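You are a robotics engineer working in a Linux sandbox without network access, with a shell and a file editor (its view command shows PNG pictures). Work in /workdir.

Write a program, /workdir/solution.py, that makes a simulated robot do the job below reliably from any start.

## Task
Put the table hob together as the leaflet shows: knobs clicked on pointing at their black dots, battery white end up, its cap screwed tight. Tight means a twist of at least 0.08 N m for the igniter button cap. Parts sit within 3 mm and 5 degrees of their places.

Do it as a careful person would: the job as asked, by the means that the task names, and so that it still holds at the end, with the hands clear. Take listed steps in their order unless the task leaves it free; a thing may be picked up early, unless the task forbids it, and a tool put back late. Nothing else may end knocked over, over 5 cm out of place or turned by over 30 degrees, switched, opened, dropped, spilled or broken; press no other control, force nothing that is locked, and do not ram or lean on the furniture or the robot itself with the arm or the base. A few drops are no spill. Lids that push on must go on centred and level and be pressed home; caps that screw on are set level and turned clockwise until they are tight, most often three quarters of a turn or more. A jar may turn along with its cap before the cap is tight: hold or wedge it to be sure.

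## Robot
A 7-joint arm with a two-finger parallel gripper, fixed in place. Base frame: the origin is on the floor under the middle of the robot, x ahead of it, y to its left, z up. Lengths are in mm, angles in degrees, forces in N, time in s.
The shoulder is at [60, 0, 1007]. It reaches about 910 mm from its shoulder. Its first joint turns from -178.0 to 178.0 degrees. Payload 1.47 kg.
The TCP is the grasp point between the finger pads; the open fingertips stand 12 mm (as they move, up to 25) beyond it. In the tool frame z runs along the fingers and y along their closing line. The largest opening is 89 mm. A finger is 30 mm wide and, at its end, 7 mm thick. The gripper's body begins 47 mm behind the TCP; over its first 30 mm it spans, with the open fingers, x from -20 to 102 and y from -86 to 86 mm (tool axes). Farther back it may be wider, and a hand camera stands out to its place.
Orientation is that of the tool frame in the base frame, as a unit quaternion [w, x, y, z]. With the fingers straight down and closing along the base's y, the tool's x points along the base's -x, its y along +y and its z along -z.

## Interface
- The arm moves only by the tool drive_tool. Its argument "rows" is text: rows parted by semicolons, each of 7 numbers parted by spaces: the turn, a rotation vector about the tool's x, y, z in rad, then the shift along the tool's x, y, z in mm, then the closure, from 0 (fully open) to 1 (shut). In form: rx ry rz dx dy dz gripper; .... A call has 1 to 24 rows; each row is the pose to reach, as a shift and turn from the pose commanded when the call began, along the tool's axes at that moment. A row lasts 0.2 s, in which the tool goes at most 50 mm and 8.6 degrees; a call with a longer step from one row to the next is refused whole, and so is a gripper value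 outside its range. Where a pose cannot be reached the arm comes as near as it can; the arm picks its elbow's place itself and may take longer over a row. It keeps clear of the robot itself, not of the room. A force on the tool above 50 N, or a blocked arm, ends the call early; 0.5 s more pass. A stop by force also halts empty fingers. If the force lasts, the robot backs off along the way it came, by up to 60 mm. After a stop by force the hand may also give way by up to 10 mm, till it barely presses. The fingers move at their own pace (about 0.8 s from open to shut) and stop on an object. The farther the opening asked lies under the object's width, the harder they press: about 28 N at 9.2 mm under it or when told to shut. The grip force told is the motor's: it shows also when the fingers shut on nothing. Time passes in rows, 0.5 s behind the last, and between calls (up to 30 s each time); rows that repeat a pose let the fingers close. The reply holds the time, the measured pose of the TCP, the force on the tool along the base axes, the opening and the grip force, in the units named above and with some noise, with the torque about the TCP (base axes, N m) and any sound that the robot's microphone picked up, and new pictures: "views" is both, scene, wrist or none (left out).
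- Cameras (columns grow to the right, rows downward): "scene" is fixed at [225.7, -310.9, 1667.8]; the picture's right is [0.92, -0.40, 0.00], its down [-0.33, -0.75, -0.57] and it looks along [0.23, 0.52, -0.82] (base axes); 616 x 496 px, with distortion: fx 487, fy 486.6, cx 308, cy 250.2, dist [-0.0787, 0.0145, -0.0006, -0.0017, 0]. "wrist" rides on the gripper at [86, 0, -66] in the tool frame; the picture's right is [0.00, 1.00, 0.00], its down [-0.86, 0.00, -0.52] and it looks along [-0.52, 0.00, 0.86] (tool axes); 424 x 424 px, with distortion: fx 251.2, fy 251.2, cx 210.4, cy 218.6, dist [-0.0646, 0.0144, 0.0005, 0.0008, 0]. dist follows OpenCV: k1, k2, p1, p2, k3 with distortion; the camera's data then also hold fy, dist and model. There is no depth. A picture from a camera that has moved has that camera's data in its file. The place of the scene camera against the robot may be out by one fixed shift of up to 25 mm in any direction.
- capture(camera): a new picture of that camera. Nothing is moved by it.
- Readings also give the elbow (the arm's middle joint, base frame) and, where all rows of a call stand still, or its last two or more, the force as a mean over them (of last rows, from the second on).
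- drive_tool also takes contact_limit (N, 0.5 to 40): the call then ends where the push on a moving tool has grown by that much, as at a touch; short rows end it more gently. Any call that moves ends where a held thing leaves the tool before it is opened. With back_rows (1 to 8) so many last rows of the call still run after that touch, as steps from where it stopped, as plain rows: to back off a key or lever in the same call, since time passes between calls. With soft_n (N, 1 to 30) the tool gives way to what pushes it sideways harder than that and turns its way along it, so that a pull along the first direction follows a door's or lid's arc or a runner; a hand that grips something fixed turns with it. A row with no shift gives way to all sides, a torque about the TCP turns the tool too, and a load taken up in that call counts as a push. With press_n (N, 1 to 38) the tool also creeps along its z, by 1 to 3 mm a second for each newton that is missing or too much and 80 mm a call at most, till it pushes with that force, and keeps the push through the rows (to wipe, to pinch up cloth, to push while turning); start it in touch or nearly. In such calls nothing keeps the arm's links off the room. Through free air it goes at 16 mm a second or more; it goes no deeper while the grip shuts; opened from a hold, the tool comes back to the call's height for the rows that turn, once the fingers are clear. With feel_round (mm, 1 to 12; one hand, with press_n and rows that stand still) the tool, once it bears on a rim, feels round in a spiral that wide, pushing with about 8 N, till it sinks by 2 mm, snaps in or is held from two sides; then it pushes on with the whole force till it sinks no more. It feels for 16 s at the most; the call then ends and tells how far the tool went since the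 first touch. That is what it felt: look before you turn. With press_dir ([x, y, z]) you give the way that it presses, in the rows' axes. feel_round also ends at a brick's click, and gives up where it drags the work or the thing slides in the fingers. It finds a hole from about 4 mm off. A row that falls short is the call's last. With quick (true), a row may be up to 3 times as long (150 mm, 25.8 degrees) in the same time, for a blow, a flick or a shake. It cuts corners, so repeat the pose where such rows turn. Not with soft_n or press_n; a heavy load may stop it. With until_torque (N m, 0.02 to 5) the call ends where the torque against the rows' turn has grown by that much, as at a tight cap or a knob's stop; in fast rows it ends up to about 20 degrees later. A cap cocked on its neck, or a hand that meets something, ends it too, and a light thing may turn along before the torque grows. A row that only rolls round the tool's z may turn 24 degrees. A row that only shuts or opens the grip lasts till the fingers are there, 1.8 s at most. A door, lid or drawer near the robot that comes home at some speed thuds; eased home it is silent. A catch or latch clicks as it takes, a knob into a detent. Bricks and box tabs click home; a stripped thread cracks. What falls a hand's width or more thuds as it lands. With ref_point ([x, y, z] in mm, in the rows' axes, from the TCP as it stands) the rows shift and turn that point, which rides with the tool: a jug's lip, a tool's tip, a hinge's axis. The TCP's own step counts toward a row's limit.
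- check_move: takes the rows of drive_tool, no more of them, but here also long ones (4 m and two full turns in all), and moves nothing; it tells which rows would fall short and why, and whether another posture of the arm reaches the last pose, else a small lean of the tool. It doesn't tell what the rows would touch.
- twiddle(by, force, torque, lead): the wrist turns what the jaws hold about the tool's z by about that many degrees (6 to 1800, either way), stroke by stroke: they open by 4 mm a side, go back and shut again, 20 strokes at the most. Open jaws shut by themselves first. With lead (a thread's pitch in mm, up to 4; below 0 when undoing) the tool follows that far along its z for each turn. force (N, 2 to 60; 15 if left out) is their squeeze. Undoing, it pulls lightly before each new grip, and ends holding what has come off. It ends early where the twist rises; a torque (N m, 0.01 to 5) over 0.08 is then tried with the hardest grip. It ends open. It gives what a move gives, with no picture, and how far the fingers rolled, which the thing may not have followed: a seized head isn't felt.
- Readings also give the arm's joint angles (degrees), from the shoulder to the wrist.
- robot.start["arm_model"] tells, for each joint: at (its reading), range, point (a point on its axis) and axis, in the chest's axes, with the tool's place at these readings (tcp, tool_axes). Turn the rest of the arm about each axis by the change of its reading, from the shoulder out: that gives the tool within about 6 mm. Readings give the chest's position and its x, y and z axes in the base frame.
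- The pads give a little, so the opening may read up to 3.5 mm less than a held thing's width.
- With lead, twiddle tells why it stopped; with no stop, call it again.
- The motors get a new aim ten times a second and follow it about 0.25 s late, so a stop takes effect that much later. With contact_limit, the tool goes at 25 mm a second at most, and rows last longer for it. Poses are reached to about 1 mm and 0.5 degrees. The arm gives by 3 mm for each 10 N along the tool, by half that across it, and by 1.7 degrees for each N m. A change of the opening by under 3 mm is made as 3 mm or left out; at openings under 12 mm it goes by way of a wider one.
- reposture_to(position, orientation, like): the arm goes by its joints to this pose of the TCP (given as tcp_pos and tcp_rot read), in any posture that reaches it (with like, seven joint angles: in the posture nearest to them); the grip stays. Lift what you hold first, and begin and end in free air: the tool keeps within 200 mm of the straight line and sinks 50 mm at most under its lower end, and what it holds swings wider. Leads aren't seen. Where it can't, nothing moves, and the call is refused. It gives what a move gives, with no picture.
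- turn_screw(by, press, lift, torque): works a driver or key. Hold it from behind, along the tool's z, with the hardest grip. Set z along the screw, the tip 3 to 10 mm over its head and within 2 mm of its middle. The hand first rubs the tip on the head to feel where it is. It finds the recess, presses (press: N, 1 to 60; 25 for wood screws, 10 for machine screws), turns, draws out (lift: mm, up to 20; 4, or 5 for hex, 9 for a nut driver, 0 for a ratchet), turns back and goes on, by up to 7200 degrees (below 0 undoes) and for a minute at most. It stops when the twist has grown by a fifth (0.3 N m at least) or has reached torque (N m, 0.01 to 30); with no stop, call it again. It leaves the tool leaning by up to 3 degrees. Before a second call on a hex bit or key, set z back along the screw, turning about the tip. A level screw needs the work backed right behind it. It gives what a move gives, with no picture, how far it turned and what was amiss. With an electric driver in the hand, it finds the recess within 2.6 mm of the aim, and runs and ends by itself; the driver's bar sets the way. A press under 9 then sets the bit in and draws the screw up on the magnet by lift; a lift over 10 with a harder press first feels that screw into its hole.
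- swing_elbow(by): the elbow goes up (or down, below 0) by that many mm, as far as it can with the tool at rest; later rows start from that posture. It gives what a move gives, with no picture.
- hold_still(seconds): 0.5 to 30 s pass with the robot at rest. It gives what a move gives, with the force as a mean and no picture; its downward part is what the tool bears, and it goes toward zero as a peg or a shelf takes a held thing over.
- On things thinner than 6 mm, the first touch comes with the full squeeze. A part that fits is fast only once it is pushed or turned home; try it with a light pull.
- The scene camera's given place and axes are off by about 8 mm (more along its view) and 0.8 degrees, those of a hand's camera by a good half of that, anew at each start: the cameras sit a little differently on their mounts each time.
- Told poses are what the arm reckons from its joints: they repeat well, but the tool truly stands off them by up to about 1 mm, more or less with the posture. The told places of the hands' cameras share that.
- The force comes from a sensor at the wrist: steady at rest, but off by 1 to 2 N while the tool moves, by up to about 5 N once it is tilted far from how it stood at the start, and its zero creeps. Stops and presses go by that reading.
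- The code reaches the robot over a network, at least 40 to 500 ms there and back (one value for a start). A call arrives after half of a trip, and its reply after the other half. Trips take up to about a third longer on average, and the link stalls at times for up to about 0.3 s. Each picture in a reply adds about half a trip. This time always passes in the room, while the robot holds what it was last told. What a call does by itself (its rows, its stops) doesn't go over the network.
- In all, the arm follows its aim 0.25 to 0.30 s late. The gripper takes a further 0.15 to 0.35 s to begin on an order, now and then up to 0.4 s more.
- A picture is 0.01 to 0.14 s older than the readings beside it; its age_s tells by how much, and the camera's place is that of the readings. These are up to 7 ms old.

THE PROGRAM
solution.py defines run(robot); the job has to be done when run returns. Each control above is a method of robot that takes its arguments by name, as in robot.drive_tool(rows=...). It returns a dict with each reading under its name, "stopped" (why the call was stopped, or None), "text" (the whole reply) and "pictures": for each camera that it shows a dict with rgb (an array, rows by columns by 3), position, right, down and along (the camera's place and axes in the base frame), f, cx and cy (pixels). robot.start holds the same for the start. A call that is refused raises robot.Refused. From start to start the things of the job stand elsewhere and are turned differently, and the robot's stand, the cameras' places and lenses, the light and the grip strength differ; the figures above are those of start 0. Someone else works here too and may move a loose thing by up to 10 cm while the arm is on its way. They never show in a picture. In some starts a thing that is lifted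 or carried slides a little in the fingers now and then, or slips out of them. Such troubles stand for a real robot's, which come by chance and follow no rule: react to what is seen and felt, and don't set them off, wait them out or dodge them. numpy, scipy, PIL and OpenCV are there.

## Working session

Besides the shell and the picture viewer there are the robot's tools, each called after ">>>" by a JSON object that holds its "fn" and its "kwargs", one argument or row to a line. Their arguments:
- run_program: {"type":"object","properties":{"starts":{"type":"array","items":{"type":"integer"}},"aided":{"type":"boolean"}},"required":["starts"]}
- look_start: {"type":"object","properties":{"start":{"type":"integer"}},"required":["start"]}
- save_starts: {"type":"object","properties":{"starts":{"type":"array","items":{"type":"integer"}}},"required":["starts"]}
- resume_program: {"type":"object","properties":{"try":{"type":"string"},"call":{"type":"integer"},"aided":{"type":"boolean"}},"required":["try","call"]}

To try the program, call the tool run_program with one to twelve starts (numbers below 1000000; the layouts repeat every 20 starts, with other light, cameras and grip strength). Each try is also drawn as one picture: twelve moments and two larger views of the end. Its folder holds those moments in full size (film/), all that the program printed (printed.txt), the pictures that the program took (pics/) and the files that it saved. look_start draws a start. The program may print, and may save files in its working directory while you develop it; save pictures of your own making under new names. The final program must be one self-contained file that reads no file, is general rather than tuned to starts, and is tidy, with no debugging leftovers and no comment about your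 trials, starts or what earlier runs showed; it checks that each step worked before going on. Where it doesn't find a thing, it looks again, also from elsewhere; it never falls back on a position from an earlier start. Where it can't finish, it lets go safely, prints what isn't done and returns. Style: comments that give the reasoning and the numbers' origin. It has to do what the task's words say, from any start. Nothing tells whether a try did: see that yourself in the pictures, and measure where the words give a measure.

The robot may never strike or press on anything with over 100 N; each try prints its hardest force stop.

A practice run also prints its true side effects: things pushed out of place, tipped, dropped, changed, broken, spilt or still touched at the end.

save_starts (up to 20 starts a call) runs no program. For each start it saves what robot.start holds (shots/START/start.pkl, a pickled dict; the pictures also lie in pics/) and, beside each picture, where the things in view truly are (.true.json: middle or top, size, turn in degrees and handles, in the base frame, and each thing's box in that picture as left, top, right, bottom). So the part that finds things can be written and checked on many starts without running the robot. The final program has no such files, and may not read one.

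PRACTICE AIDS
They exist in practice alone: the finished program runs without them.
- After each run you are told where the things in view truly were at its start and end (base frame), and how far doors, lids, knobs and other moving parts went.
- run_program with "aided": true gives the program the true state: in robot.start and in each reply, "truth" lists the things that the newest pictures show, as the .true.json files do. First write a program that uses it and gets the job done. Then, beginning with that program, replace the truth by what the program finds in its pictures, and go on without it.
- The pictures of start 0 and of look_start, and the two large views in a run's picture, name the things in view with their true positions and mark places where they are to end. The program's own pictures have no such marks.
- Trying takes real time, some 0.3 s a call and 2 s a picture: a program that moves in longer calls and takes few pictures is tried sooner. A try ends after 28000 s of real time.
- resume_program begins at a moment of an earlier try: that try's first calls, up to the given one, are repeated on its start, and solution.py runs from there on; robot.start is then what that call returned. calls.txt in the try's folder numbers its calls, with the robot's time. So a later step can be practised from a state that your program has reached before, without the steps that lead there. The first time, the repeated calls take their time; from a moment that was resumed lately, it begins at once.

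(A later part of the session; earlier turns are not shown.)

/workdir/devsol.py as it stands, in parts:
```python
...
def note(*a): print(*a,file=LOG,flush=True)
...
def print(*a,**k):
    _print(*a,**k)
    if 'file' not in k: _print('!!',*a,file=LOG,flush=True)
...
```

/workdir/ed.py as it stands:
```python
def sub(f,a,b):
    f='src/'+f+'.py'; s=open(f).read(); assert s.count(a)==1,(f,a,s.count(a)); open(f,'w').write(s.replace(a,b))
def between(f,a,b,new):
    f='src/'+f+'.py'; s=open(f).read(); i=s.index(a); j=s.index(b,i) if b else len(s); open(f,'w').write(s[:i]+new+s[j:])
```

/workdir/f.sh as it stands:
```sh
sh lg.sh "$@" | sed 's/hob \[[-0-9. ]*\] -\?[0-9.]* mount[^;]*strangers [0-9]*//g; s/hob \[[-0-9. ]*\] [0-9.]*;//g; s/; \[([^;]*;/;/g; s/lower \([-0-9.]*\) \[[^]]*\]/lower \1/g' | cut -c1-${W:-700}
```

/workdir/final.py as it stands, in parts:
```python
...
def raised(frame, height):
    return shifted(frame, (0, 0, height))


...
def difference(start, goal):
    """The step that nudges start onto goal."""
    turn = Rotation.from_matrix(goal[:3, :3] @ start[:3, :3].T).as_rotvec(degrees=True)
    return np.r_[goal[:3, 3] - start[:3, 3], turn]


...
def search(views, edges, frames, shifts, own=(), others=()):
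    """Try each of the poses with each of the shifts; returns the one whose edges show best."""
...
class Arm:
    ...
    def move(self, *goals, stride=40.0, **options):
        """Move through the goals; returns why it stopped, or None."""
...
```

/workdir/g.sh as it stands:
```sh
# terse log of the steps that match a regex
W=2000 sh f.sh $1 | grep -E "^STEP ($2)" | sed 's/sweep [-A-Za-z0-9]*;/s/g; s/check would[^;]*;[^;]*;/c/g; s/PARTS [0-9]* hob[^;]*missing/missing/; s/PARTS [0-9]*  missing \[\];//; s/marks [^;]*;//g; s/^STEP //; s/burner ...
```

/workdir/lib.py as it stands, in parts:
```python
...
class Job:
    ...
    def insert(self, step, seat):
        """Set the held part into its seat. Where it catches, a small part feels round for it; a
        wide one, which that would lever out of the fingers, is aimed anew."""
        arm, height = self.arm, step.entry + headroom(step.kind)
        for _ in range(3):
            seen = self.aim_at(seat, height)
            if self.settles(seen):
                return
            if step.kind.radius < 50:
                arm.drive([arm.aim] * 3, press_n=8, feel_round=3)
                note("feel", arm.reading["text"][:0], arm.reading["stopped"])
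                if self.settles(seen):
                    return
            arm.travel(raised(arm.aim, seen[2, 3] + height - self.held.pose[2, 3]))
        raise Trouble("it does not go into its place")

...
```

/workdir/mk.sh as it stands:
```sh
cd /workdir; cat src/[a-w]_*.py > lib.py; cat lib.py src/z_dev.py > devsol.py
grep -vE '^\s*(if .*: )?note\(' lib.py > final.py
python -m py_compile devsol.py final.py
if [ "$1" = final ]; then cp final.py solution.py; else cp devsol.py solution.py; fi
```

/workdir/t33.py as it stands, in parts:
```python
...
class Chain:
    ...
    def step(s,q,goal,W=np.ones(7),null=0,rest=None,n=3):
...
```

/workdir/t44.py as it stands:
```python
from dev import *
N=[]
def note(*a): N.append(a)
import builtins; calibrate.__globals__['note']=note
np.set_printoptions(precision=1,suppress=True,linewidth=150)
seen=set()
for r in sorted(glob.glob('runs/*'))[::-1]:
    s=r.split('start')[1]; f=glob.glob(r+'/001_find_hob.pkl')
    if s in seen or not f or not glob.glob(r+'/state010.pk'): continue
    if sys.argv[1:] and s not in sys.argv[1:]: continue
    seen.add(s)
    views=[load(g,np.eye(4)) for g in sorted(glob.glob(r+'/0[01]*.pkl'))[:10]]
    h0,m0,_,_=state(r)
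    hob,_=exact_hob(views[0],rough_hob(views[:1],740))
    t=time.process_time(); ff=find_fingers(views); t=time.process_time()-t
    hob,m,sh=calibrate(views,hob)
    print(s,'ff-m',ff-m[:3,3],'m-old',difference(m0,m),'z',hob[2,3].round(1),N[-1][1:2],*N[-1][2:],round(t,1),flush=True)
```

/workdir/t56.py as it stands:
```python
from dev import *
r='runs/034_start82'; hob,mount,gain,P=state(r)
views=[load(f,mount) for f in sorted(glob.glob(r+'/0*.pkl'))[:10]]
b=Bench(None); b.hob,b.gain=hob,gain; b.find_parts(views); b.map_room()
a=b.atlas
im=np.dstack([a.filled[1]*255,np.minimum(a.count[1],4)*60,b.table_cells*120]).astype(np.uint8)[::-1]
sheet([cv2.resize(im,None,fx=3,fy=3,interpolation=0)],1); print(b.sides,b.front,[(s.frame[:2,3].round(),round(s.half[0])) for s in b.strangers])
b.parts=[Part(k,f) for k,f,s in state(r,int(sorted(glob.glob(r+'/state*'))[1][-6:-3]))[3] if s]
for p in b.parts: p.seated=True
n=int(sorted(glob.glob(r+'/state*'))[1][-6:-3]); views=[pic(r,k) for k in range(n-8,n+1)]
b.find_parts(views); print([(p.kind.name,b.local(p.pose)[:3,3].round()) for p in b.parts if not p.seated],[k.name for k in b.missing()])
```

>>> {"fn": "run_program", "kwargs": {
  "starts": [100,101,102,103,104,105,106,107,108,109,110,111]
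}}

```text
start 100: the program ran to its end; ended at 701 s after 343 calls; force stops 0; side effects: none; picture: runs/035_start100/film.png
truly, at the start (base frame, mm): drip dish middle [426.0, 530.0, 747.0], turned 80.0 degrees; large burner head middle [419.0, 379.0, 753.0], turned -121.0 degrees; large burner cap middle [434.0, 239.0, 747.0], turned -177.0 degrees; pan support middle [621.0, 513.0, 767.0], turned 121.0 degrees; drip dish middle [455.0, -71.0, 747.0], turned -173.0 degrees; small burner head middle [439.0, 56.0, 753.0], turned 10.0 degrees; small burner cap middle [434.0, 137.0, 747.0], turned -144.0 degrees; pan support middle [657.0, -91.0, 767.0], turned -172.0 degrees; battery middle [375.0, 241.0, 765.0], turned -175.0 degrees; hob knob middle [327.0, 312.0, 752.0], turned 118.0 degrees; hob knob middle [336.0, -88.0, 752.0], turned 171.0 degrees; igniter button cap middle [367.0, 79.0, 756.0], turned -72.0 degrees; table hob middle [605.0, 200.0, 784.0], turned -90.0 degrees
truly, at the end (base frame, mm): drip dish middle [630.0, 290.0, 809.0], turned 51.0 degrees; large burner head middle [630.0, 290.0, 820.0], turned -90.0 degrees; large burner cap middle [630.0, 289.0, 833.0], turned 49.0 degrees; pan support middle [630.0, 290.0, 829.0], turned 90.0 degrees; drip dish middle [630.0, 110.0, 809.0], turned -159.0 degrees; small burner head middle [630.0, 110.0, 820.0], turned -90.0 degrees; small burner cap middle [630.0, 110.0, 833.0], turned -114.0 degrees; pan support middle [631.0, 110.0, 829.0], turned -90.0 degrees; hob knob middle [525.0, 238.0, 816.0], turned -90.0 degrees; hob knob middle [525.0, 162.0, 816.0], turned -90.0 degrees; igniter button cap middle [525.0, 62.0, 821.0], turned -72.0 degrees; table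 hob middle [605.0, 200.0, 784.0], turned -90.0 degrees; leaflet middle [862.0, 214.0, 873.0], turned -88.0 degrees
small burner head: it is not where it was seen
large burner cap: it slipped out
The hob is together.

start 101: the program ran to its end; ended at 614 s after 322 calls; force stops 0; side effects: none; picture: runs/035_start101/film.png
truly, at the start (base frame, mm): drip dish middle [396.0, 330.0, 747.0], turned -176.0 degrees; large burner head middle [370.0, 186.0, 753.0], turned -117.0 degrees; large burner cap middle [390.0, 77.0, 747.0], turned 176.0 degrees; pan support middle [572.0, 336.0, 767.0], turned -99.0 degrees; drip dish middle [418.0, -243.0, 747.0], turned -177.0 degrees; small burner head middle [375.0, -87.0, 753.0], turned -58.0 degrees; small burner cap middle [363.0, 1.0, 747.0], turned 172.0 degrees; pan support middle [574.0, -215.0, 767.0], turned -91.0 degrees; battery middle [329.0, 54.0, 765.0], turned 179.0 degrees; hob knob middle [295.0, 100.0, 752.0], turned 170.0 degrees; hob knob middle [298.0, -227.0, 752.0], turned 22.0 degrees; igniter button cap middle [290.0, -121.0, 756.0], turned -92.0 degrees
truly, at the end (base frame, mm): drip dish middle [580.0, 139.0, 809.0], turned 141.0 degrees; large burner head middle [580.0, 140.0, 820.0], turned -90.0 degrees; large burner cap middle [581.0, 140.0, 833.0], turned -154.0 degrees; pan support middle [580.0, 140.0, 829.0], turned -90.0 degrees; drip dish middle [580.0, -41.0, 809.0], turned -145.0 degrees; small burner head middle [581.0, -40.0, 820.0], turned -90.0 degrees; small burner cap middle [580.0, -40.0, 833.0], turned -173.0 degrees; pan support middle [581.0, -40.0, 829.0], turned -90.0 degrees; hob knob middle [475.0, 88.0, 816.0], turned -90.0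 degrees; hob knob middle [475.0, 12.0, 816.0], turned -90.0 degrees; igniter button cap middle [475.0, -88.0, 821.0], turned -77.0 degrees; table hob middle [555.0, 50.0, 784.0], turned -90.0 degrees; leaflet middle [789.0, 76.0, 873.0], turned -91.0 degrees
left knob: the fingers closed to 0 mm, not on the part
The hob is together.

start 102: the program ran to its end; ended at 545 s after 289 calls; force stops 0; side effects: none; picture: runs/035_start102/film.png
truly, at the start (base frame, mm): drip dish middle [449.0, 422.0, 747.0], turned 93.0 degrees; large burner head middle [470.0, 293.0, 753.0], turned -109.0 degrees; large burner cap middle [457.0, 118.0, 747.0], turned 176.0 degrees; pan support middle [631.0, 374.0, 767.0], turned -90.0 degrees; drip dish middle [558.0, -162.0, 747.0], turned 179.0 degrees; small burner head middle [390.0, -225.0, 753.0], turned 90.0 degrees; small burner cap middle [431.0, 43.0, 747.0], turned -174.0 degrees; pan support middle [800.0, -259.0, 767.0], turned -63.0 degrees; battery middle [439.0, 220.0, 765.0], turned -101.0 degrees; hob knob middle [381.0, 222.0, 752.0], turned -3.0 degrees; hob knob middle [505.0, -20.0, 752.0], turned -88.0 degrees; igniter button cap middle [457.0, -120.0, 756.0], turned 14.0 degrees; light switch rocker middle [100.0, 485.0, 1143.0], turned to -7.0 degrees (shut -7.0, open 7.0); table hob middle [655.0, 100.0, 784.0], turned -90.0 degrees
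truly, at the end (base frame, mm): drip dish middle [681.0, 190.0, 809.0], turned 63.0 degrees; large burner head middle [680.0, 189.0, 820.0], turned -91.0 degrees; large burner cap middle [679.0, 188.0, 833.0], turned 162.0 degrees; pan support middle [681.0, 190.0, 829.0], turned -90.0 degrees; drip dish middle [681.0, 10.0, 809.0], turned -151.0 degrees; small burner head middle [680.0, 10.0, 820.0], turned -90.0 degrees; small burner cap middle [680.0, 11.0, 833.0], turned -174.0 degrees; pan support middle [681.0, 11.0, 829.0], turned 0.0 degrees; hob knob middle [575.0, 62.0, 816.0], turned -90.0 degrees; hob knob middle [575.0, 138.0, 816.0], turned -90.0 degrees; igniter button cap middle [575.0, -38.0, 821.0], turned 29.0 degrees; table hob middle [655.0, 100.0, 784.0], turned -90.0 degrees; leaflet middle [905.0, 87.0, 873.0], turned -83.0 degrees
truly, parts that move: light switch rocker turns from -7 (shut) to 7 (open) degrees: -7 at the start, -7 to -7 on the way, -7 at the end
The hob is together.

start 103: the program ran to its end; ended at 560 s after 316 calls; force stops 0; side effects: none; picture: runs/035_start103/film.png
truly, at the start (base frame, mm): drip dish middle [462.0, 422.0, 747.0], turned -178.0 degrees; large burner head middle [292.0, 212.0, 753.0], turned 92.0 degrees; large burner cap middle [386.0, 265.0, 747.0], turned 16.0 degrees; pan support middle [617.0, 413.0, 767.0], turned -91.0 degrees; drip dish middle [395.0, -134.0, 747.0], turned -172.0 degrees; small burner head middle [389.0, 95.0, 753.0], turned 83.0 degrees; small burner cap middle [388.0, 7.0, 747.0], turned -177.0 degrees; pan support middle [610.0, -118.0, 767.0], turned 88.0 degrees; battery middle [268.0, 146.0, 765.0], turned 36.0 degrees; hob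 knob middle [331.0, 353.0, 752.0], turned -83.0 degrees; hob knob middle [323.0, -19.0, 752.0], turned 56.0 degrees; igniter button cap middle [323.0, 71.0, 756.0], turned 170.0 degrees; table hob middle [555.0, 150.0, 784.0], turned -90.0 degrees
truly, at the end (base frame, mm): drip dish middle [580.0, 240.0, 809.0], turned -131.0 degrees; large burner head middle [581.0, 240.0, 820.0], turned -90.0 degrees; large burner cap middle [581.0, 240.0, 833.0], turned 31.0 degrees; pan support middle [581.0, 240.0, 829.0], turned -90.0 degrees; drip dish middle [580.0, 59.0, 809.0], turned -126.0 degrees; small burner head middle [581.0, 60.0, 820.0], turned -90.0 degrees; small burner cap middle [580.0, 60.0, 833.0], turned 153.0 degrees; pan support middle [580.0, 60.0, 829.0], turned -180.0 degrees; hob knob middle [475.0, 188.0, 816.0], turned -90.0 degrees; hob knob middle [475.0, 112.0, 816.0], turned -90.0 degrees; igniter button cap middle [475.0, 12.0, 821.0], turned 155.0 degrees; table hob middle [555.0, 150.0, 784.0], turned -90.0 degrees
small burner head: it is not where it was seen
The hob is together.

start 104: the program ran to its end; ended at 672 s after 366 calls; force stops 0; side effects: none; picture: runs/035_start104/film.png
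truly, at the start (base frame, mm): drip dish middle [402.0, 304.0, 747.0], turned 178.0 degrees; large burner head middle [374.0, 143.0, 753.0], turned -124.0 degrees; large burner cap middle [355.0, 35.0, 747.0], turned 119.0 degrees; pan support middle [587.0, 287.0, 767.0], turned -100.0 degrees; drip dish middle [426.0, -275.0, 747.0], turned -176.0 degrees; small burner head middle [384.0, -139.0, 753.0], turned -72.0 degrees; small burner cap middle [349.0, -44.0, 747.0], turned 170.0 degrees; pan support middle [600.0, -275.0, 767.0], turned 170.0 degrees; battery middle [289.0, 6.0, 765.0], turned 90.0 degrees; hob knob middle [294.0, 297.0, 752.0], turned 5.0 degrees; hob knob middle [288.0, -221.0, 752.0], turned -108.0 degrees; igniter button cap middle [305.0, -127.0, 756.0], turned -57.0 degrees; table hob middle [555.0, 0.0, 784.0], turned -90.0 degrees; leaflet middle [817.0, -10.0, 873.0], turned -88.0 degrees; tap knob middle [520.0, -425.0, 755.0], turned 180.0 degrees; red index cap middle [420.0, -430.0, 748.0], turned 180.0 degrees
truly, at the end (base frame, mm): drip dish middle [580.0, 89.0, 809.0], turned 148.0 degrees; large burner head middle [581.0, 90.0, 820.0], turned -90.0 degrees; large burner cap middle [581.0, 89.0, 833.0], turned 149.0 degrees; pan support middle [580.0, 89.0, 829.0], turned -90.0 degrees; drip dish middle [580.0, -91.0, 809.0], turned -144.0 degrees; small burner head middle [580.0, -90.0, 820.0], turned -90.0 degrees; small burner cap middle [580.0, -90.0, 833.0], turned 170.0 degrees; pan support middle [580.0, -91.0, 829.0], turned 180.0 degrees; hob knob middle [475.0, -38.0, 816.0], turned -91.0 degrees; hob knob middle [475.0, 38.0, 816.0], turned -90.0 degrees; igniter button cap middle [475.0, -138.0, 821.0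], turned -42.0 degrees; table hob middle [555.0, 0.0, 784.0], turned -90.0 degrees; leaflet middle [817.0, -10.0, 873.0], turned -88.0 degrees
truly, parts that move: light switch rocker turns from -7 (shut) to 7 (open) degrees: -7 at the start, -7 to -7 on the way, -7 at the end
large burner head: the fingers closed to 0 mm, not on the part
The hob is together.

start 105: the program ran to its end; ended at 568 s after 311 calls; force stops 0; side effects: none; picture: runs/035_start105/film.png
truly, at the start (base frame, mm): drip dish middle [405.0, 425.0, 747.0], turned 180.0 degrees; large burner head middle [317.0, 301.0, 753.0], turned 90.0 degrees; large burner cap middle [361.0, 200.0, 747.0], turned 164.0 degrees; pan support middle [583.0, 453.0, 767.0], turned -43.0 degrees; drip dish middle [361.0, -135.0, 747.0], turned -172.0 degrees; small burner head middle [386.0, 0.0, 753.0], turned -67.0 degrees; small burner cap middle [369.0, 113.0, 747.0], turned -25.0 degrees; pan support middle [572.0, -154.0, 767.0], turned -178.0 degrees; battery middle [312.0, 135.0, 765.0], turned 10.0 degrees; hob knob middle [292.0, 396.0, 752.0], turned -168.0 degrees; hob knob middle [298.0, -1.0, 752.0], turned 133.0 degrees; igniter button cap middle [289.0, 63.0, 756.0], turned 162.0 degrees; table hob middle [555.0, 150.0, 784.0], turned -90.0 degrees; leaflet middle [827.0, 187.0, 873.0], turned -91.0 degrees
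truly, at the end (base frame, mm): drip dish middle [580.0, 239.0, 809.0], turned 135.0 degrees; large burner head middle [580.0, 239.0, 820.0], turned -90.0 degrees; large burner cap middle [581.0, 239.0, 833.0], turned 164.0 degrees; pan support middle [580.0, 240.0, 829.0], turned 0.0 degrees; drip dish middle [581.0, 60.0, 809.0], turned -94.0 degrees; small burner head middle [580.0, 60.0, 820.0], turned -90.0 degrees; small burner cap middle [580.0, 60.0, 833.0], turned -55.0 degrees; pan support middle [581.0, 59.0, 829.0], turned -90.0 degrees; hob knob middle [475.0, 112.0, 816.0], turned -90.0 degrees; hob knob middle [475.0, 188.0, 816.0], turned -91.0 degrees; igniter button cap middle [475.0, 12.0, 821.0], turned 147.0 degrees; table hob middle [555.0, 150.0, 784.0], turned -90.0 degrees; leaflet middle [827.0, 187.0, 873.0], turned -91.0 degrees
truly, parts that move: light switch rocker turns from -7 (shut) to 7 (open) degrees: -7 at the start, -7 to -7 on the way, -7 at the end
right drip dish: the fingers closed to 0 mm, not on the part
The hob is together.

start 106: the program ran to its end; ended at 640 s after 311 calls; force stops 0; side effects: none; picture: runs/035_start106/film.png
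truly, at the start (base frame, mm): drip dish middle [392.0, 429.0, 747.0], turned 164.0 degrees; large burner head middle [341.0, 272.0, 753.0], turned -91.0 degrees; large burner cap middle [384.0, 175.0, 747.0], turned 169.0 degrees; pan support middle [571.0, 420.0, 767.0], turned -94.0 degrees; drip dish middle [438.0, -135.0, 747.0], turned 16.0 degrees; small burner head middle [367.0, 14.0, 753.0], turned -59.0 degrees; small burner cap middle [362.0, 99.0, 747.0], turned -89.0 degrees; pan support middle [687.0, -174.0, 767.0], turned 85.0 degrees; battery middle [283.0, 97.0, 765.0], turned 162.0 degrees; hob knob middle [265.0, 366.0, 752.0], turned 54.0 degrees; hob knob middle [295.0, -162.0, 752.0], turned 172.0 degrees; igniter button cap middle [268.0, -9.0, 756.0], turned -6.0 degrees; table hob middle [555.0, 150.0, 784.0], turned -90.0 degrees
truly, at the end (base frame, mm): drip dish middle [581.0, 240.0, 809.0], turned 134.0 degrees; large burner head middle [581.0, 240.0, 820.0], turned -90.0 degrees; large burner cap middle [581.0, 240.0, 833.0], turned -146.0 degrees; pan support middle [580.0, 240.0, 829.0], turned -90.0 degrees; drip dish middle [580.0, 59.0, 809.0], turned 47.0 degrees; small burner head middle [580.0, 60.0, 820.0], turned -90.0 degrees; small burner cap middle [580.0, 60.0, 833.0], turned -119.0 degrees; pan support middle [580.0, 60.0, 829.0], turned 180.0 degrees; hob knob middle [475.0, 188.0, 816.0], turned -91.0 degrees; hob knob middle [475.0, 112.0, 816.0], turned -90.0 degrees; igniter button cap middle [474.0, 12.0, 821.0], turned -6.0 degrees; table hob middle [555.0, 150.0, 784.0], turned -90.0 degrees; leaflet middle [792.0, 255.0, 873.0], turned -90.0 degrees
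left drip dish: the fingers closed to 0 mm, not on the part
The hob is together.

start 107: the program ran to its end; ended at 639 s after 365 calls; force stops 0; side effects: none; picture: runs/035_start107/film.png
truly, at the start (base frame, mm): drip dish middle [455.0, 422.0, 747.0], turned 173.0 degrees; large burner head middle [325.0, 270.0, 753.0], turned -56.0 degrees; large burner cap middle [378.0, 172.0, 747.0], turned 178.0 degrees; pan support middle [681.0, 451.0, 767.0], turned -151.0 degrees; drip dish middle [426.0, -126.0, 747.0], turned -91.0 degrees; small burner head middle [393.0, -8.0, 753.0], turned 96.0 degrees; small burner cap middle [363.0, 73.0, 747.0], turned 34.0 degrees; pan support middle [612.0, -132.0, 767.0], turned -99.0 degrees; battery middle [289.0, 117.0, 765.0], turned -75.0 degrees; hob knob middle [342.0, 481.0, 752.0], turned 162.0 degrees; hob knob middle [306.0, -67.0, 752.0], turned 26.0 degrees; igniter button cap middle [288.0, 17.0, 756.0], turned 146.0 degrees; table hob middle [555.0, 150.0, 784.0], turned -90.0 degrees
truly, at the end (base frame, mm): drip dish middle [580.0, 239.0, 809.0], turned 129.0 degrees; large burner head middle [581.0, 240.0, 820.0], turned -90.0 degrees; large burner cap middle [581.0, 240.0, 833.0], turned 179.0 degrees; pan support middle [581.0, 239.0, 829.0], turned 180.0 degrees; drip dish middle [581.0, 59.0, 809.0], turned -61.0 degrees; small burner head middle [580.0, 59.0, 820.0], turned -90.0 degrees; small burner cap middle [581.0, 59.0, 833.0], turned 34.0 degrees; pan support middle [580.0, 58.0, 829.0], turned 0.0 degrees; hob knob middle [475.0, 112.0, 816.0], turned -90.0 degrees; hob knob middle [475.0, 188.0, 816.0], turned -90.0 degrees; igniter button cap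 middle [475.0, 12.0, 821.0], turned 146.0 degrees; table hob middle [555.0, 150.0, 784.0], turned -90.0 degrees
right pan support: the fingers met something on their way down
The hob is together.

start 108: the program ran to its end; ended at 530 s after 280 calls; force stops 0; side effects: none; picture: runs/035_start108/film.png
truly, at the start (base frame, mm): drip dish middle [476.0, 439.0, 747.0], turned -180.0 degrees; large burner head middle [429.0, 295.0, 753.0], turned 83.0 degrees; large burner cap middle [392.0, 200.0, 747.0], turned -154.0 degrees; pan support middle [650.0, 419.0, 767.0], turned -84.0 degrees; drip dish middle [455.0, -125.0, 747.0], turned 180.0 degrees; small burner head middle [430.0, 7.0, 753.0], turned -60.0 degrees; small burner cap middle [428.0, 107.0, 747.0], turned 173.0 degrees; pan support middle [616.0, -135.0, 767.0], turned -80.0 degrees; battery middle [357.0, 91.0, 765.0], turned -69.0 degrees; hob knob middle [367.0, 387.0, 752.0], turned -22.0 degrees; hob knob middle [359.0, -65.0, 752.0], turned -120.0 degrees; igniter button cap middle [352.0, 35.0, 756.0], turned 60.0 degrees; light switch rocker middle [50.0, 535.0, 1143.0], turned to -7.0 degrees (shut -7.0, open 7.0)
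truly, at the end (base frame, mm): drip dish middle [630.0, 241.0, 809.0], turned 152.0 degrees; large burner head middle [630.0, 240.0, 820.0], turned -90.0 degrees; large burner cap middle [630.0, 240.0, 833.0], turned -155.0 degrees; pan support middle [630.0, 240.0, 829.0], turned -90.0 degrees; drip dish middle [630.0, 61.0, 809.0], turned -148.0 degrees; small burner head middle [630.0, 60.0, 820.0], turned -90.0 degrees; small burner cap middle [629.0, 61.0, 833.0], turned -172.0 degrees; pan support middle [630.0, 61.0, 829.0], turned 0.0 degrees; hob knob middle [525.0, 188.0, 816.0], turned -90.0 degrees; hob knob middle [525.0, 112.0, 816.0], turned -90.0 degrees; igniter button cap middle [525.0, 12.0, 821.0], turned 60.0 degrees; table hob middle [605.0, 150.0, 784.0], turned -90.0 degrees
truly, parts that move: light switch rocker turns from -7 (shut) to 7 (open) degrees: -7 at the start, -7 to -7 on the way, -7 at the end
The hob is together.

start 109: the program ran to its end; ended at 692 s after 355 calls; force stops 0; side effects: none; picture: runs/035_start109/film.png
truly, at the start (base frame, mm): drip dish middle [535.0, 436.0, 747.0], turned -178.0 degrees; large burner head middle [463.0, 296.0, 753.0], turned -3.0 degrees; large burner cap middle [442.0, 191.0, 747.0], turned -172.0 degrees; pan support middle [713.0, 440.0, 767.0], turned -95.0 degrees; drip dish middle [550.0, -132.0, 747.0], turned -89.0 degrees; small burner head middle [397.0, -131.0, 753.0], turned -179.0 degrees; small burner cap middle [442.0, 105.0, 747.0], turned 162.0 degrees; pan support middle [715.0, -146.0, 767.0], turned -82.0 degrees; battery middle [387.0, 256.0, 765.0], turned 92.0 degrees; hob knob middle [402.0, 490.0, 752.0], turned -14.0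 degrees; hob knob middle [412.0, -62.0, 752.0], turned -107.0 degrees; igniter button cap middle [451.0, 3.0, 756.0], turned 39.0 degrees; table hob middle [655.0, 150.0, 784.0], turned -90.0 degrees
truly, at the end (base frame, mm): drip dish middle [680.0, 240.0, 809.0], turned -147.0 degrees; large burner head middle [680.0, 240.0, 820.0], turned -90.0 degrees; large burner cap middle [681.0, 240.0, 833.0], turned -172.0 degrees; pan support middle [680.0, 239.0, 829.0], turned -90.0 degrees; drip dish middle [681.0, 60.0, 809.0], turned -57.0 degrees; small burner head middle [681.0, 59.0, 820.0], turned -91.0 degrees; small burner cap middle [680.0, 60.0, 833.0], turned 147.0 degrees; pan support middle [680.0, 59.0, 829.0], turned 0.0 degrees; hob knob middle [575.0, 112.0, 816.0], turned -90.0 degrees; hob knob middle [575.0, 188.0, 816.0], turned -90.0 degrees; igniter button cap middle [575.0, 12.0, 821.0], turned 54.0 degrees; table hob middle [655.0, 150.0, 784.0], turned -90.0 degrees; leaflet middle [918.0, 222.0, 873.0], turned -92.0 degrees
small burner head: the hand cannot take it as it lies
The hob is together.

start 110: the program ran to its end; ended at 494 s after 278 calls; force stops 0; side effects: none; picture: runs/035_start110/film.png
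truly, at the start (base frame, mm): drip dish middle [364.0, 335.0, 747.0], turned 70.0 degrees; large burner head middle [375.0, 134.0, 753.0], turned -111.0 degrees; large burner cap middle [339.0, 23.0, 747.0], turned 172.0 degrees; pan support middle [581.0, 274.0, 767.0], turned 6.0 degrees; drip dish middle [407.0, -264.0, 747.0], turned 177.0 degrees; small burner head middle [367.0, -138.0, 753.0], turned -175.0 degrees; small burner cap middle [375.0, -50.0, 747.0], turned 180.0 degrees; pan support middle [690.0, -283.0, 767.0], turned -100.0 degrees; battery middle [271.0, -26.0, 765.0], turned 44.0 degrees; hob knob middle [307.0, 201.0, 752.0], turned -54.0 degrees; hob knob middle [279.0, -195.0, 752.0], turned -11.0 degrees; igniter button cap middle [284.0, -98.0, 756.0], turned -33.0 degrees; table hob middle [555.0, 0.0, 784.0], turned -90.0 degrees; leaflet middle [785.0, 29.0, 873.0], turned -90.0 degrees
truly, at the end (base frame, mm): drip dish middle [581.0, 90.0, 809.0], turned 25.0 degrees; large burner head middle [581.0, 89.0, 820.0], turned -90.0 degrees; large burner cap middle [581.0, 90.0, 833.0], turned -174.0 degrees; pan support middle [581.0, 90.0, 829.0], turned 0.0 degrees; drip dish middle [581.0, -91.0, 809.0], turned -152.0 degrees; small burner head middle [580.0, -91.0, 820.0], turned -90.0 degrees; small burner cap middle [579.0, -91.0, 833.0], turned 180.0 degrees; pan support middle [581.0, -90.0, 829.0], turned -90.0 degrees; hob knob middle [475.0, 38.0, 816.0], turned -90.0 degrees; hob knob middle [475.0, -38.0, 816.0], turned -90.0 degrees; igniter button cap middle [475.0, -138.0, 821.0], turned -18.0 degrees; table hob middle [555.0, 0.0, 784.0], turned -90.0 degrees; leaflet middle [785.0, 29.0, 873.0], turned -90.0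 degrees
truly, parts that move: light switch rocker turns from -7 (shut) to 7 (open) degrees: -7 at the start, -7 to -7 on the way, -7 at the end
The hob is together.

start 111: the program ran to its end; ended at 629 s after 327 calls; force stops 0; side effects: none; picture: runs/035_start111/film.png
truly, at the start (base frame, mm): drip dish middle [356.0, 414.0, 747.0], turned 97.0 degrees; large burner head middle [355.0, 212.0, 753.0], turned -2.0 degrees; large burner cap middle [371.0, 123.0, 747.0], turned -177.0 degrees; pan support middle [601.0, 417.0, 767.0], turned -123.0 degrees; drip dish middle [402.0, -170.0, 747.0], turned 180.0 degrees; small burner head middle [377.0, -46.0, 753.0], turned -69.0 degrees; small burner cap middle [337.0, 37.0, 747.0], turned -168.0 degrees; pan support middle [579.0, -202.0, 767.0], turned -104.0 degrees; battery middle [313.0, 132.0, 765.0], turned 118.0 degrees; hob knob middle [302.0, 297.0, 752.0], turned -60.0 degrees; hob knob middle [293.0, -184.0, 752.0], turned 93.0 degrees; igniter button cap middle [299.0, -82.0, 756.0], turned -32.0 degrees; light switch rocker middle [0.0, 486.0, 1143.0], turned to -7.0 degrees (shut -7.0, open 7.0)
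truly, at the end (base frame, mm): drip dish middle [580.0, 190.0, 809.0], turned 68.0 degrees; large burner head middle [581.0, 190.0, 820.0], turned -90.0 degrees; large burner cap middle [581.0, 190.0, 833.0], turned 168.0 degrees; pan support middle [581.0, 190.0, 829.0], turned -90.0 degrees; drip dish middle [580.0, 10.0, 809.0], turned -149.0 degrees; small burner head middle [580.0, 10.0, 820.0], turned -90.0 degrees; small burner cap middle [580.0, 10.0, 833.0], turned 176.0 degrees; pan support middle [581.0, 11.0, 829.0], turned 0.0 degrees; hob knob middle [475.0, 138.0, 816.0], turned -90.0 degrees; hob knob middle [475.0, 62.0, 816.0], turned -90.0 degrees; igniter button cap middle [475.0, -38.0, 821.0], turned -17.0 degrees; table hob middle [555.0, 100.0, 784.0], turned -90.0 degrees
truly, parts that move: light switch rocker turns from -7 (shut) to 7 (open) degrees: -7 at the start, -7 to -7 on the way, -7 at the end
right pan support: it slipped out
The hob is together.
```

```bash
cd /workdir; python sm.py 035; sh g.sh 035_start109 "small burner head"; sh g.sh 035_start107 "right pan"
```

```text
035_start100 OK ['1116 cpu 33'] strokes 1079 1 ['[0.26, 0.19]']
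  small burner head 0 153.5: [20] look [3.3 -3.1 0.] 0.08 60 89; !! small burner head: it is not where it was seen
  small burner head 1 170.3: [31] held [-0.3 -0.3 -3.1 -0. 0.1 -1.9] 0.7
  large burner cap 0 254.4: SLIP at [436.4, 239.2, 873.0] 273.4; !! large burner cap: it slipped out
035_start101 OK ['1035 cpu 21'] strokes 1080 1 ['[0.11, 0.1, 0.25, 0.28]']
  right drip dish 0 80.0: [14] look [0.1 2.1 0.] 0.82 60 89
  left knob 0 325.0: !! left knob: the fingers closed to 0 mm, not on the part
  left knob 1 340.7: gripped 13.9 -90 16
  right knob 0 425.6: set [1. 10.5 0.2 0.]; feel stopped in row 3: it sank and bears again, or is held from two si
035_start102 OK ['992 cpu 19'] strokes 1079 1 ['[0.24, 0.26]']
  large burner cap 0 182.6: set [0.3 3.7 0.1 0.]; feel stopped in row 3: it sank and bears again, or is held from two si; confirm [2.6 0.] 0.91 0; confirm [2.4 0.] 0.99 0; confirm [2.1 0.] 1.0 0
  left knob 0 327.0: set [0.4 10.1 0.1 0.1]; feel stopped in row 3: it sank and bears again, or is held from two si
  review 0 0: confirm [2.2 0.] 0.97 0
035_start103 OK ['1025 cpu 24'] strokes 1075 1 ['[0.12, 0.18, 0.2, 0.18, 0.2, 0.18, 0.22]']
  small burner head 0 141.8: [21] look [0.8 4. -15.] 0.17 60 89; !! small burner head: it is not where it was seen
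  battery 0 406.9: set [0.6 19.8 0.1 0.]; feel stopped in row 3: it sank and bears again, or is held from two si
035_start104 OK ['1071 cpu 31'] strokes 1079 1 ['[0.18, 0.18, 0.17, 0.16, 0.15, 0.12, 0.08, 0.09, 0.07, 0.04, 0.12, 0.14, 0.21, 0.23]']
  large burner head 0 115.0: !! large burner head: the fingers closed to 0 mm, not on the part
  small burner head 0 220.4: [31] held [-0.3 -0.3 0.4 0. -0. 1.5] 0.55
  right knob 1 438.8: [60] held [0.5 0.5 -3.8 0. 0.2 0.] 0.89
  battery 0 516.1: [64] held [1.1 -0.3 -2.9 0. 0. -0.] 1.0
035_start105 OK ['985 cpu 27'] strokes 1079 1 ['[0.14, 0.15, 0.22, 0.23]']
  right drip dish 0 82.7: !! right drip dish: the fingers closed to 0 mm, not on the part
035_start106 OK ['1074 cpu 27'] strokes 1079 1 ['[0.11, 0.1, 0.14, 0.22, 0.27]']
  left drip dish 0 37.9: !! left drip dish: the fingers closed to 0 mm, not on the part
035_start107 OK ['1047 cpu 29'] strokes 1086 1 ['[0.07, 0.09, 0.12, 0.13, 0.12, 0.11, 0.23, 0.18]']
  small burner head 0 136.7: [21] held [0. 0.3 -4.7 -0. 0.1 -1.4] 0.63
  right pan support 0 261.1: !! right pan support: the fingers met something on their way down
  right pan support 1 273.9: [44] held [-1.7 -1.9 -3.5 -2.6 2.3 0.] 0.93
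  right knob 1 409.2: set [0.6 10.1 0.3 0.3]; feel stopped in row 3: it sank and bears again, or is held from two si
035_start108 OK ['947 cpu 17'] strokes 1076 1 ['[0.14, 0.11, 0.05, 0.22, 0.2]']

035_start109 OK ['1068 cpu 43'] strokes 1087 1 ['[0.13, 0.11, 0.18, 0.19, 0.19, 0.2]']
  small burner head 0 163.7: !! small burner head: the hand cannot take it as it lies
  small burner head 1 170.5: [31] held [-0.2 0.5 0.7 -0. -0.1 -0.4] 0.56
  right knob 0 417.7: gripped 37.1 140 20
035_start110 OK ['867 cpu 18'] strokes 1079 1 ['[0.3, 0.36]']
  small burner head 0 139.9: [21] held [-0.3 -0.2 0.3 -0. -0. 1.1] 0.57
  right knob 0 319.6: set [0.8 10.4 0.5 0.]; feel stopped in row 3: it sank and bears again, or is held from two si
035_start111 OK ['1098 cpu 25'] strokes 1093 1 ['[0.14, 0.11, 0.15, 0.15, 0.15, 0.18, 0.17, 0.15, 0.19, 0.08, 0.09, 0.12, 0.09, 0.1, 0.25]']
  right pan support 0 287.0: SLIP at [550.0, -154.2, 909.8] 305.1; !! right pan support: it slipped out
small head 0 163.7;ssssssssssssssssssssssssssssssssssssssssssssssssssssssssssssssssssssssssssssssssssssssssssssssssssssssssss!! small head: the hand cannot take it as it lies
small head 1 170.5;plan 9.4 [(-97, 0, 286), (-158, 0, 553)] 0 0;[30] look [-0.7 -0.3 -1.5] 0.94 60 89;gripped 36.7 73 0;[31] held [-0.2 0.5 0.7 0 -0.1 -0.4] 0.56;lower 0.4 True;[32] confirm [0.7 0.5] 0.88 0
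right pan support 0 261.1;plan 12.0 [(45, 0, 453), (-43, 0, 417)] 0 0;[33] look [-0.4 0.8 0.1] 0.96 60 89;!! right pan support: the fingers met something on their way down
right pan support 1 273.9;plan 12.0 [(43, 0, 366), (-43, 0, 417)] 0 0;[43] look [-0.7 0.7 0.] 0.98 60 89;gripped 5.9 45 0;[44] held [-1.7 -1.9 -3.5 -2.6 2.3 0.] 0.93;[45] held [0 0 -0.1 0 0 -0.] 0.97;lower 0.2 True;[46] confirm [1.2 0.1] 0.98 3
```

View /workdir/runs/035_start107/film.png

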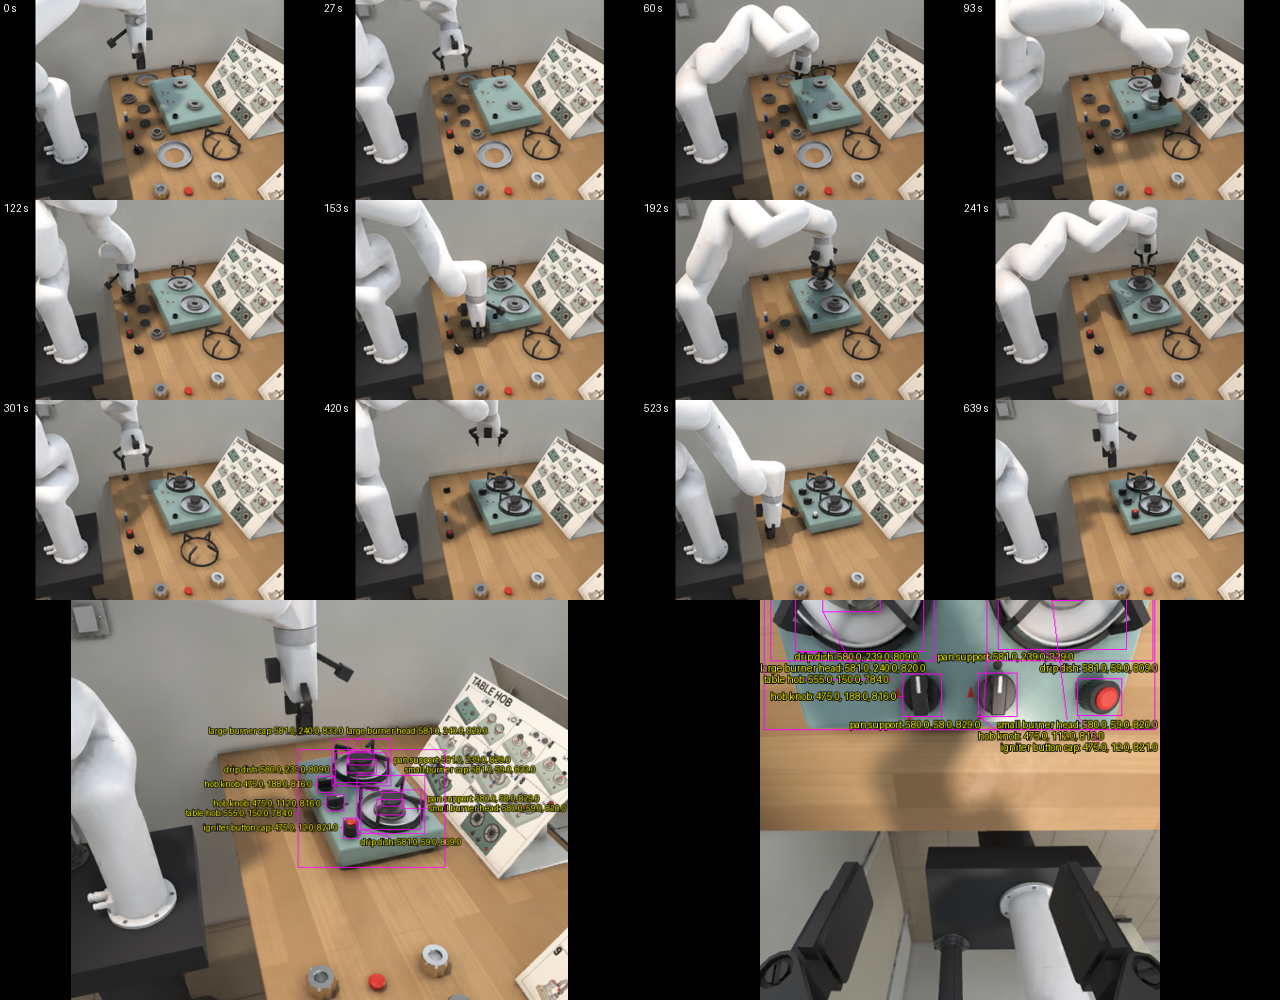

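```bash
cd /workdir && grep -A22 "STEP large burner cap" runs/035_start102/log.txt; grep -A4 "STEP small burner head 0" runs/035_start109/log.txt; grep -B14 "STEP small burner head 0" runs/035_start109/log.txt; grep -c "sweep True" runs/035_start109/log.txt; grep sweep runs/035_start109/log.txt | sort | uniq -c; grep -n "" runs/035_start109/calls.txt | sed -n 75,100p | cut -c1-150
```

```text
STEP large burner cap 0 182.6
plan 12.0 [(-13, 0, 340), (2, 0, 581)] 0 0
[25] look [-0.5 -0.7  0. ] 0.98 60 89
gripped 58.1 0 0
[26] held [-0.7 -0.2  0.   0.1  0.   0. ] 0.85
hob [0.2 0.1] 0.35
lower 3.4 [-0.4, 0.0, -1.6] True
lower 3.6 [0.0, 0.3, -1.2] True
[27] held [-0.1 -0.   0.1  0.1  0.   0. ] 0.81
set [0.3 3.7 0.1 0. ]
feel  stopped in row 3: it sank and bears again, or is held from two sides; the commanded pose is now the measured one
lower -0.0 [0.7, 0.2, 0.1] True
[28] hob [-0.   0.4] 1.0
confirm [2.6 0. ] 0.91 0
[29] hob [-0.1  0.2] 1.0
confirm [2.4 0. ] 0.99 0
[30] hob [0.5 0.1] 0.96
confirm [2.1 0. ] 1.0 0
STEP small burner cap 0 234.1
plan 12.0 [(7, 0, 298), (1, 0, 553)] 0 0
[31] look [-0.6 -1.1  0. ] 0.98 60 89
gripped 43.6 0 0
[32] held [-0.2 -0.2  0.1  0.2  0.   0. ] 0.94
STEP small burner head 0 163.7
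sweep True
sweep True
sweep True
sweep True
[16] hob [-0.6  0. ] 0.97
confirm [0.7 0. ] 0.82 0
STEP large burner head 0 124.5
sweep True
plan 8.2 [(-51, 0, 423), (21, 0, 594)] 0 0
[17] look [ 0.1 -0.6  0. ] 0.98 60 89
gripped 51.8 -90 0
[18] held [-0.   0.2  0.7  0.  -0.4  0.2] 0.81
hob [-0.6 -0.7] 0.92
[19] held [ 0.1  0.   0.1 -0.  -0.2 -0. ] 0.83
hob [-0.7 -0.4] 0.93
lower 0.0 [0.0, -0.1, 0.7] True
[20] hob [-0.3 -0.5] 0.97
confirm [0.1 0.5] 0.84 0
STEP small burner head 0 163.7
108
    108 sweep True
75:75 152.0 s drive_tool
76:76 152.9 s drive_tool
77:77 153.0 s capture
78:78 154.2 s drive_tool
79:79 154.4 s capture
80:80 155.5 s drive_tool
81:81 159.6 s drive_tool
82:82 161.1 s drive_tool
83:83 162.2 s drive_tool
84:84 163.7 s drive_tool
85:85 163.9 s capture
86:86 167.1 s drive_tool
87:87 170.5 s reposture_to
88:88 183.7 s drive_tool
89:89 185.0 s drive_tool
90:90 186.1 s drive_tool
91:91 188.8 s reposture_to
92:92 191.5 s drive_tool
93:93 192.6 s drive_tool
94:94 195.7 s drive_tool
95:95 195.8 s capture
96:96 197.9 s drive_tool
97:97 198.0 s capture
98:98 200.4 s drive_tool
99:99 200.6 s capture
100:100 202.8 s drive_tool
```

```bash
cd /workdir && python - <<'E'
exec(open('ed.py').read())
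sub('i_job','''                note("feel", arm.reading["text"][:0], arm.reading["stopped"])
''','''                note("feel", arm.reading["text"][:0], arm.reading["stopped"], difference(seen @ self.grip, arm.aim).round(1)[:3])
                if step.on:
                    # That leaves a cap at the edge of its 2 mm of play, so it is drawn back.
                    middle = seen @ self.grip
                    arm.move(raised(middle, arm.aim[2, 3] + 1 - middle[2, 3]), contact_limit=4)
''')
E
sh mk.sh; python - <<'E'
import re,ast,builtins
s=open('/workdir/final.py').read()
print(len(s.splitlines()),[ (i+1,len(l)) for i,l in enumerate(s.splitlines()) if len(l)>100])
t=ast.parse(s)
from collections import Counter
use=Counter()
for n in ast.walk(t):
    if isinstance(n,ast.Name) and isinstance(n.ctx,ast.Load): use[n.id]+=1
    if isinstance(n,ast.Attribute) and isinstance(n.ctx,ast.Load): use[n.attr]+=1
for n in ast.walk(t):
    if isinstance(n,(ast.FunctionDef,ast.ClassDef)) and not use[n.name] and not n.name.startswith('__'): print('unused def',n.name)
    if isinstance(n,ast.Attribute) and isinstance(n.ctx,ast.Store) and not use[n.attr]: print('unused attr',n.attr)
    if isinstance(n,ast.FunctionDef):
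        loads={m.id for m in ast.walk(n) if isinstance(m,ast.Name) and isinstance(m.ctx,ast.Load)}
        for m in ast.walk(n):
            if isinstance(m,ast.Name) and isinstance(m.ctx,ast.Store) and m.id not in loads and m.id!='_': print('unused local',n.name,m.id)
        for a in n.args.args:
            if a.arg not in loads and a.arg!='self': print('unused arg',n.name,a.arg)
for n in t.body:
    if isinstance(n,ast.Assign):
        for m in ast.walk(n):
            if isinstance(m,ast.Name) and isinstance(m.ctx,ast.Store) and not use[m.id]: print('unused global',m.id)
print([l for l in s.splitlines() if re.search(r'note|start \d|trial|debug|earlier run',l)])
E
grep -c "" runs/035_start102/calls.txt; awk '$2>182 && $2<215' runs/035_start102/calls.txt
```

```text
2021 []
unused def run
['        def misfit(trial):', '            placed = nudged(guess, trial)', '        def misfit(trial):', '            correction, placed = pose(trial[:3], trial[3:6]), nudged(hob, trial[6:])']
289
100 182.6 s drive_tool
101 182.7 s capture
102 183.3 s check_move
103 184.4 s drive_tool
104 190.0 s drive_tool
105 192.1 s drive_tool
106 194.0 s drive_tool
107 194.1 s capture
108 195.7 s drive_tool
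109 196.6 s drive_tool
110 200.1 s drive_tool
111 202.3 s drive_tool
112 205.9 s drive_tool
113 206.8 s drive_tool
114 207.0 s capture
115 208.1 s drive_tool
116 210.9 s drive_tool
117 212.4 s drive_tool
118 212.6 s capture
```

```bash
cd /workdir && sed -i 's/misfit(trial)/misfit(values)/; s/nudged(guess, trial)/nudged(guess, values)/; s/pose(trial\[:3\], trial\[3:6\]), nudged(hob, trial\[6:\])/pose(values[:3], values[3:6]), nudged(hob, values[6:])/' src/c_view.py src/e_hob.py && grep -n "trial" src/[a-w]_*.py; sh mk.sh && python t56.py | cut -c1-100 && python t44.py 2>&1 | tail -3 | cut -c1-150
```

```text
(np.float64(-390.0), np.float64(540.0)) -305.0 [(array([ 424., -228.]), 25), (array([ 432., -136.]),
[('small burner cap', array([  56., -224.,    0.])), ('large burner cap', array([ -18., -198.,    0.
3 ff-m [-0.3 -0.3 -0.7] m-old [ 0.  0. -0.  0. -0.  0.] z 739.6 (10,) 0.98 0.97 0.2
2 ff-m [0.4 0.6 0.6] m-old [ 0. -0.  0. -0. -0. -0.] z 739.2 (10,) 0.96 0.99 0.3
1 ff-m [0.5 0.4 0.7] m-old [-0. -0. -0. -0.  0. -0.] z 739.4 (10,) 0.93 0.95 0.2
```

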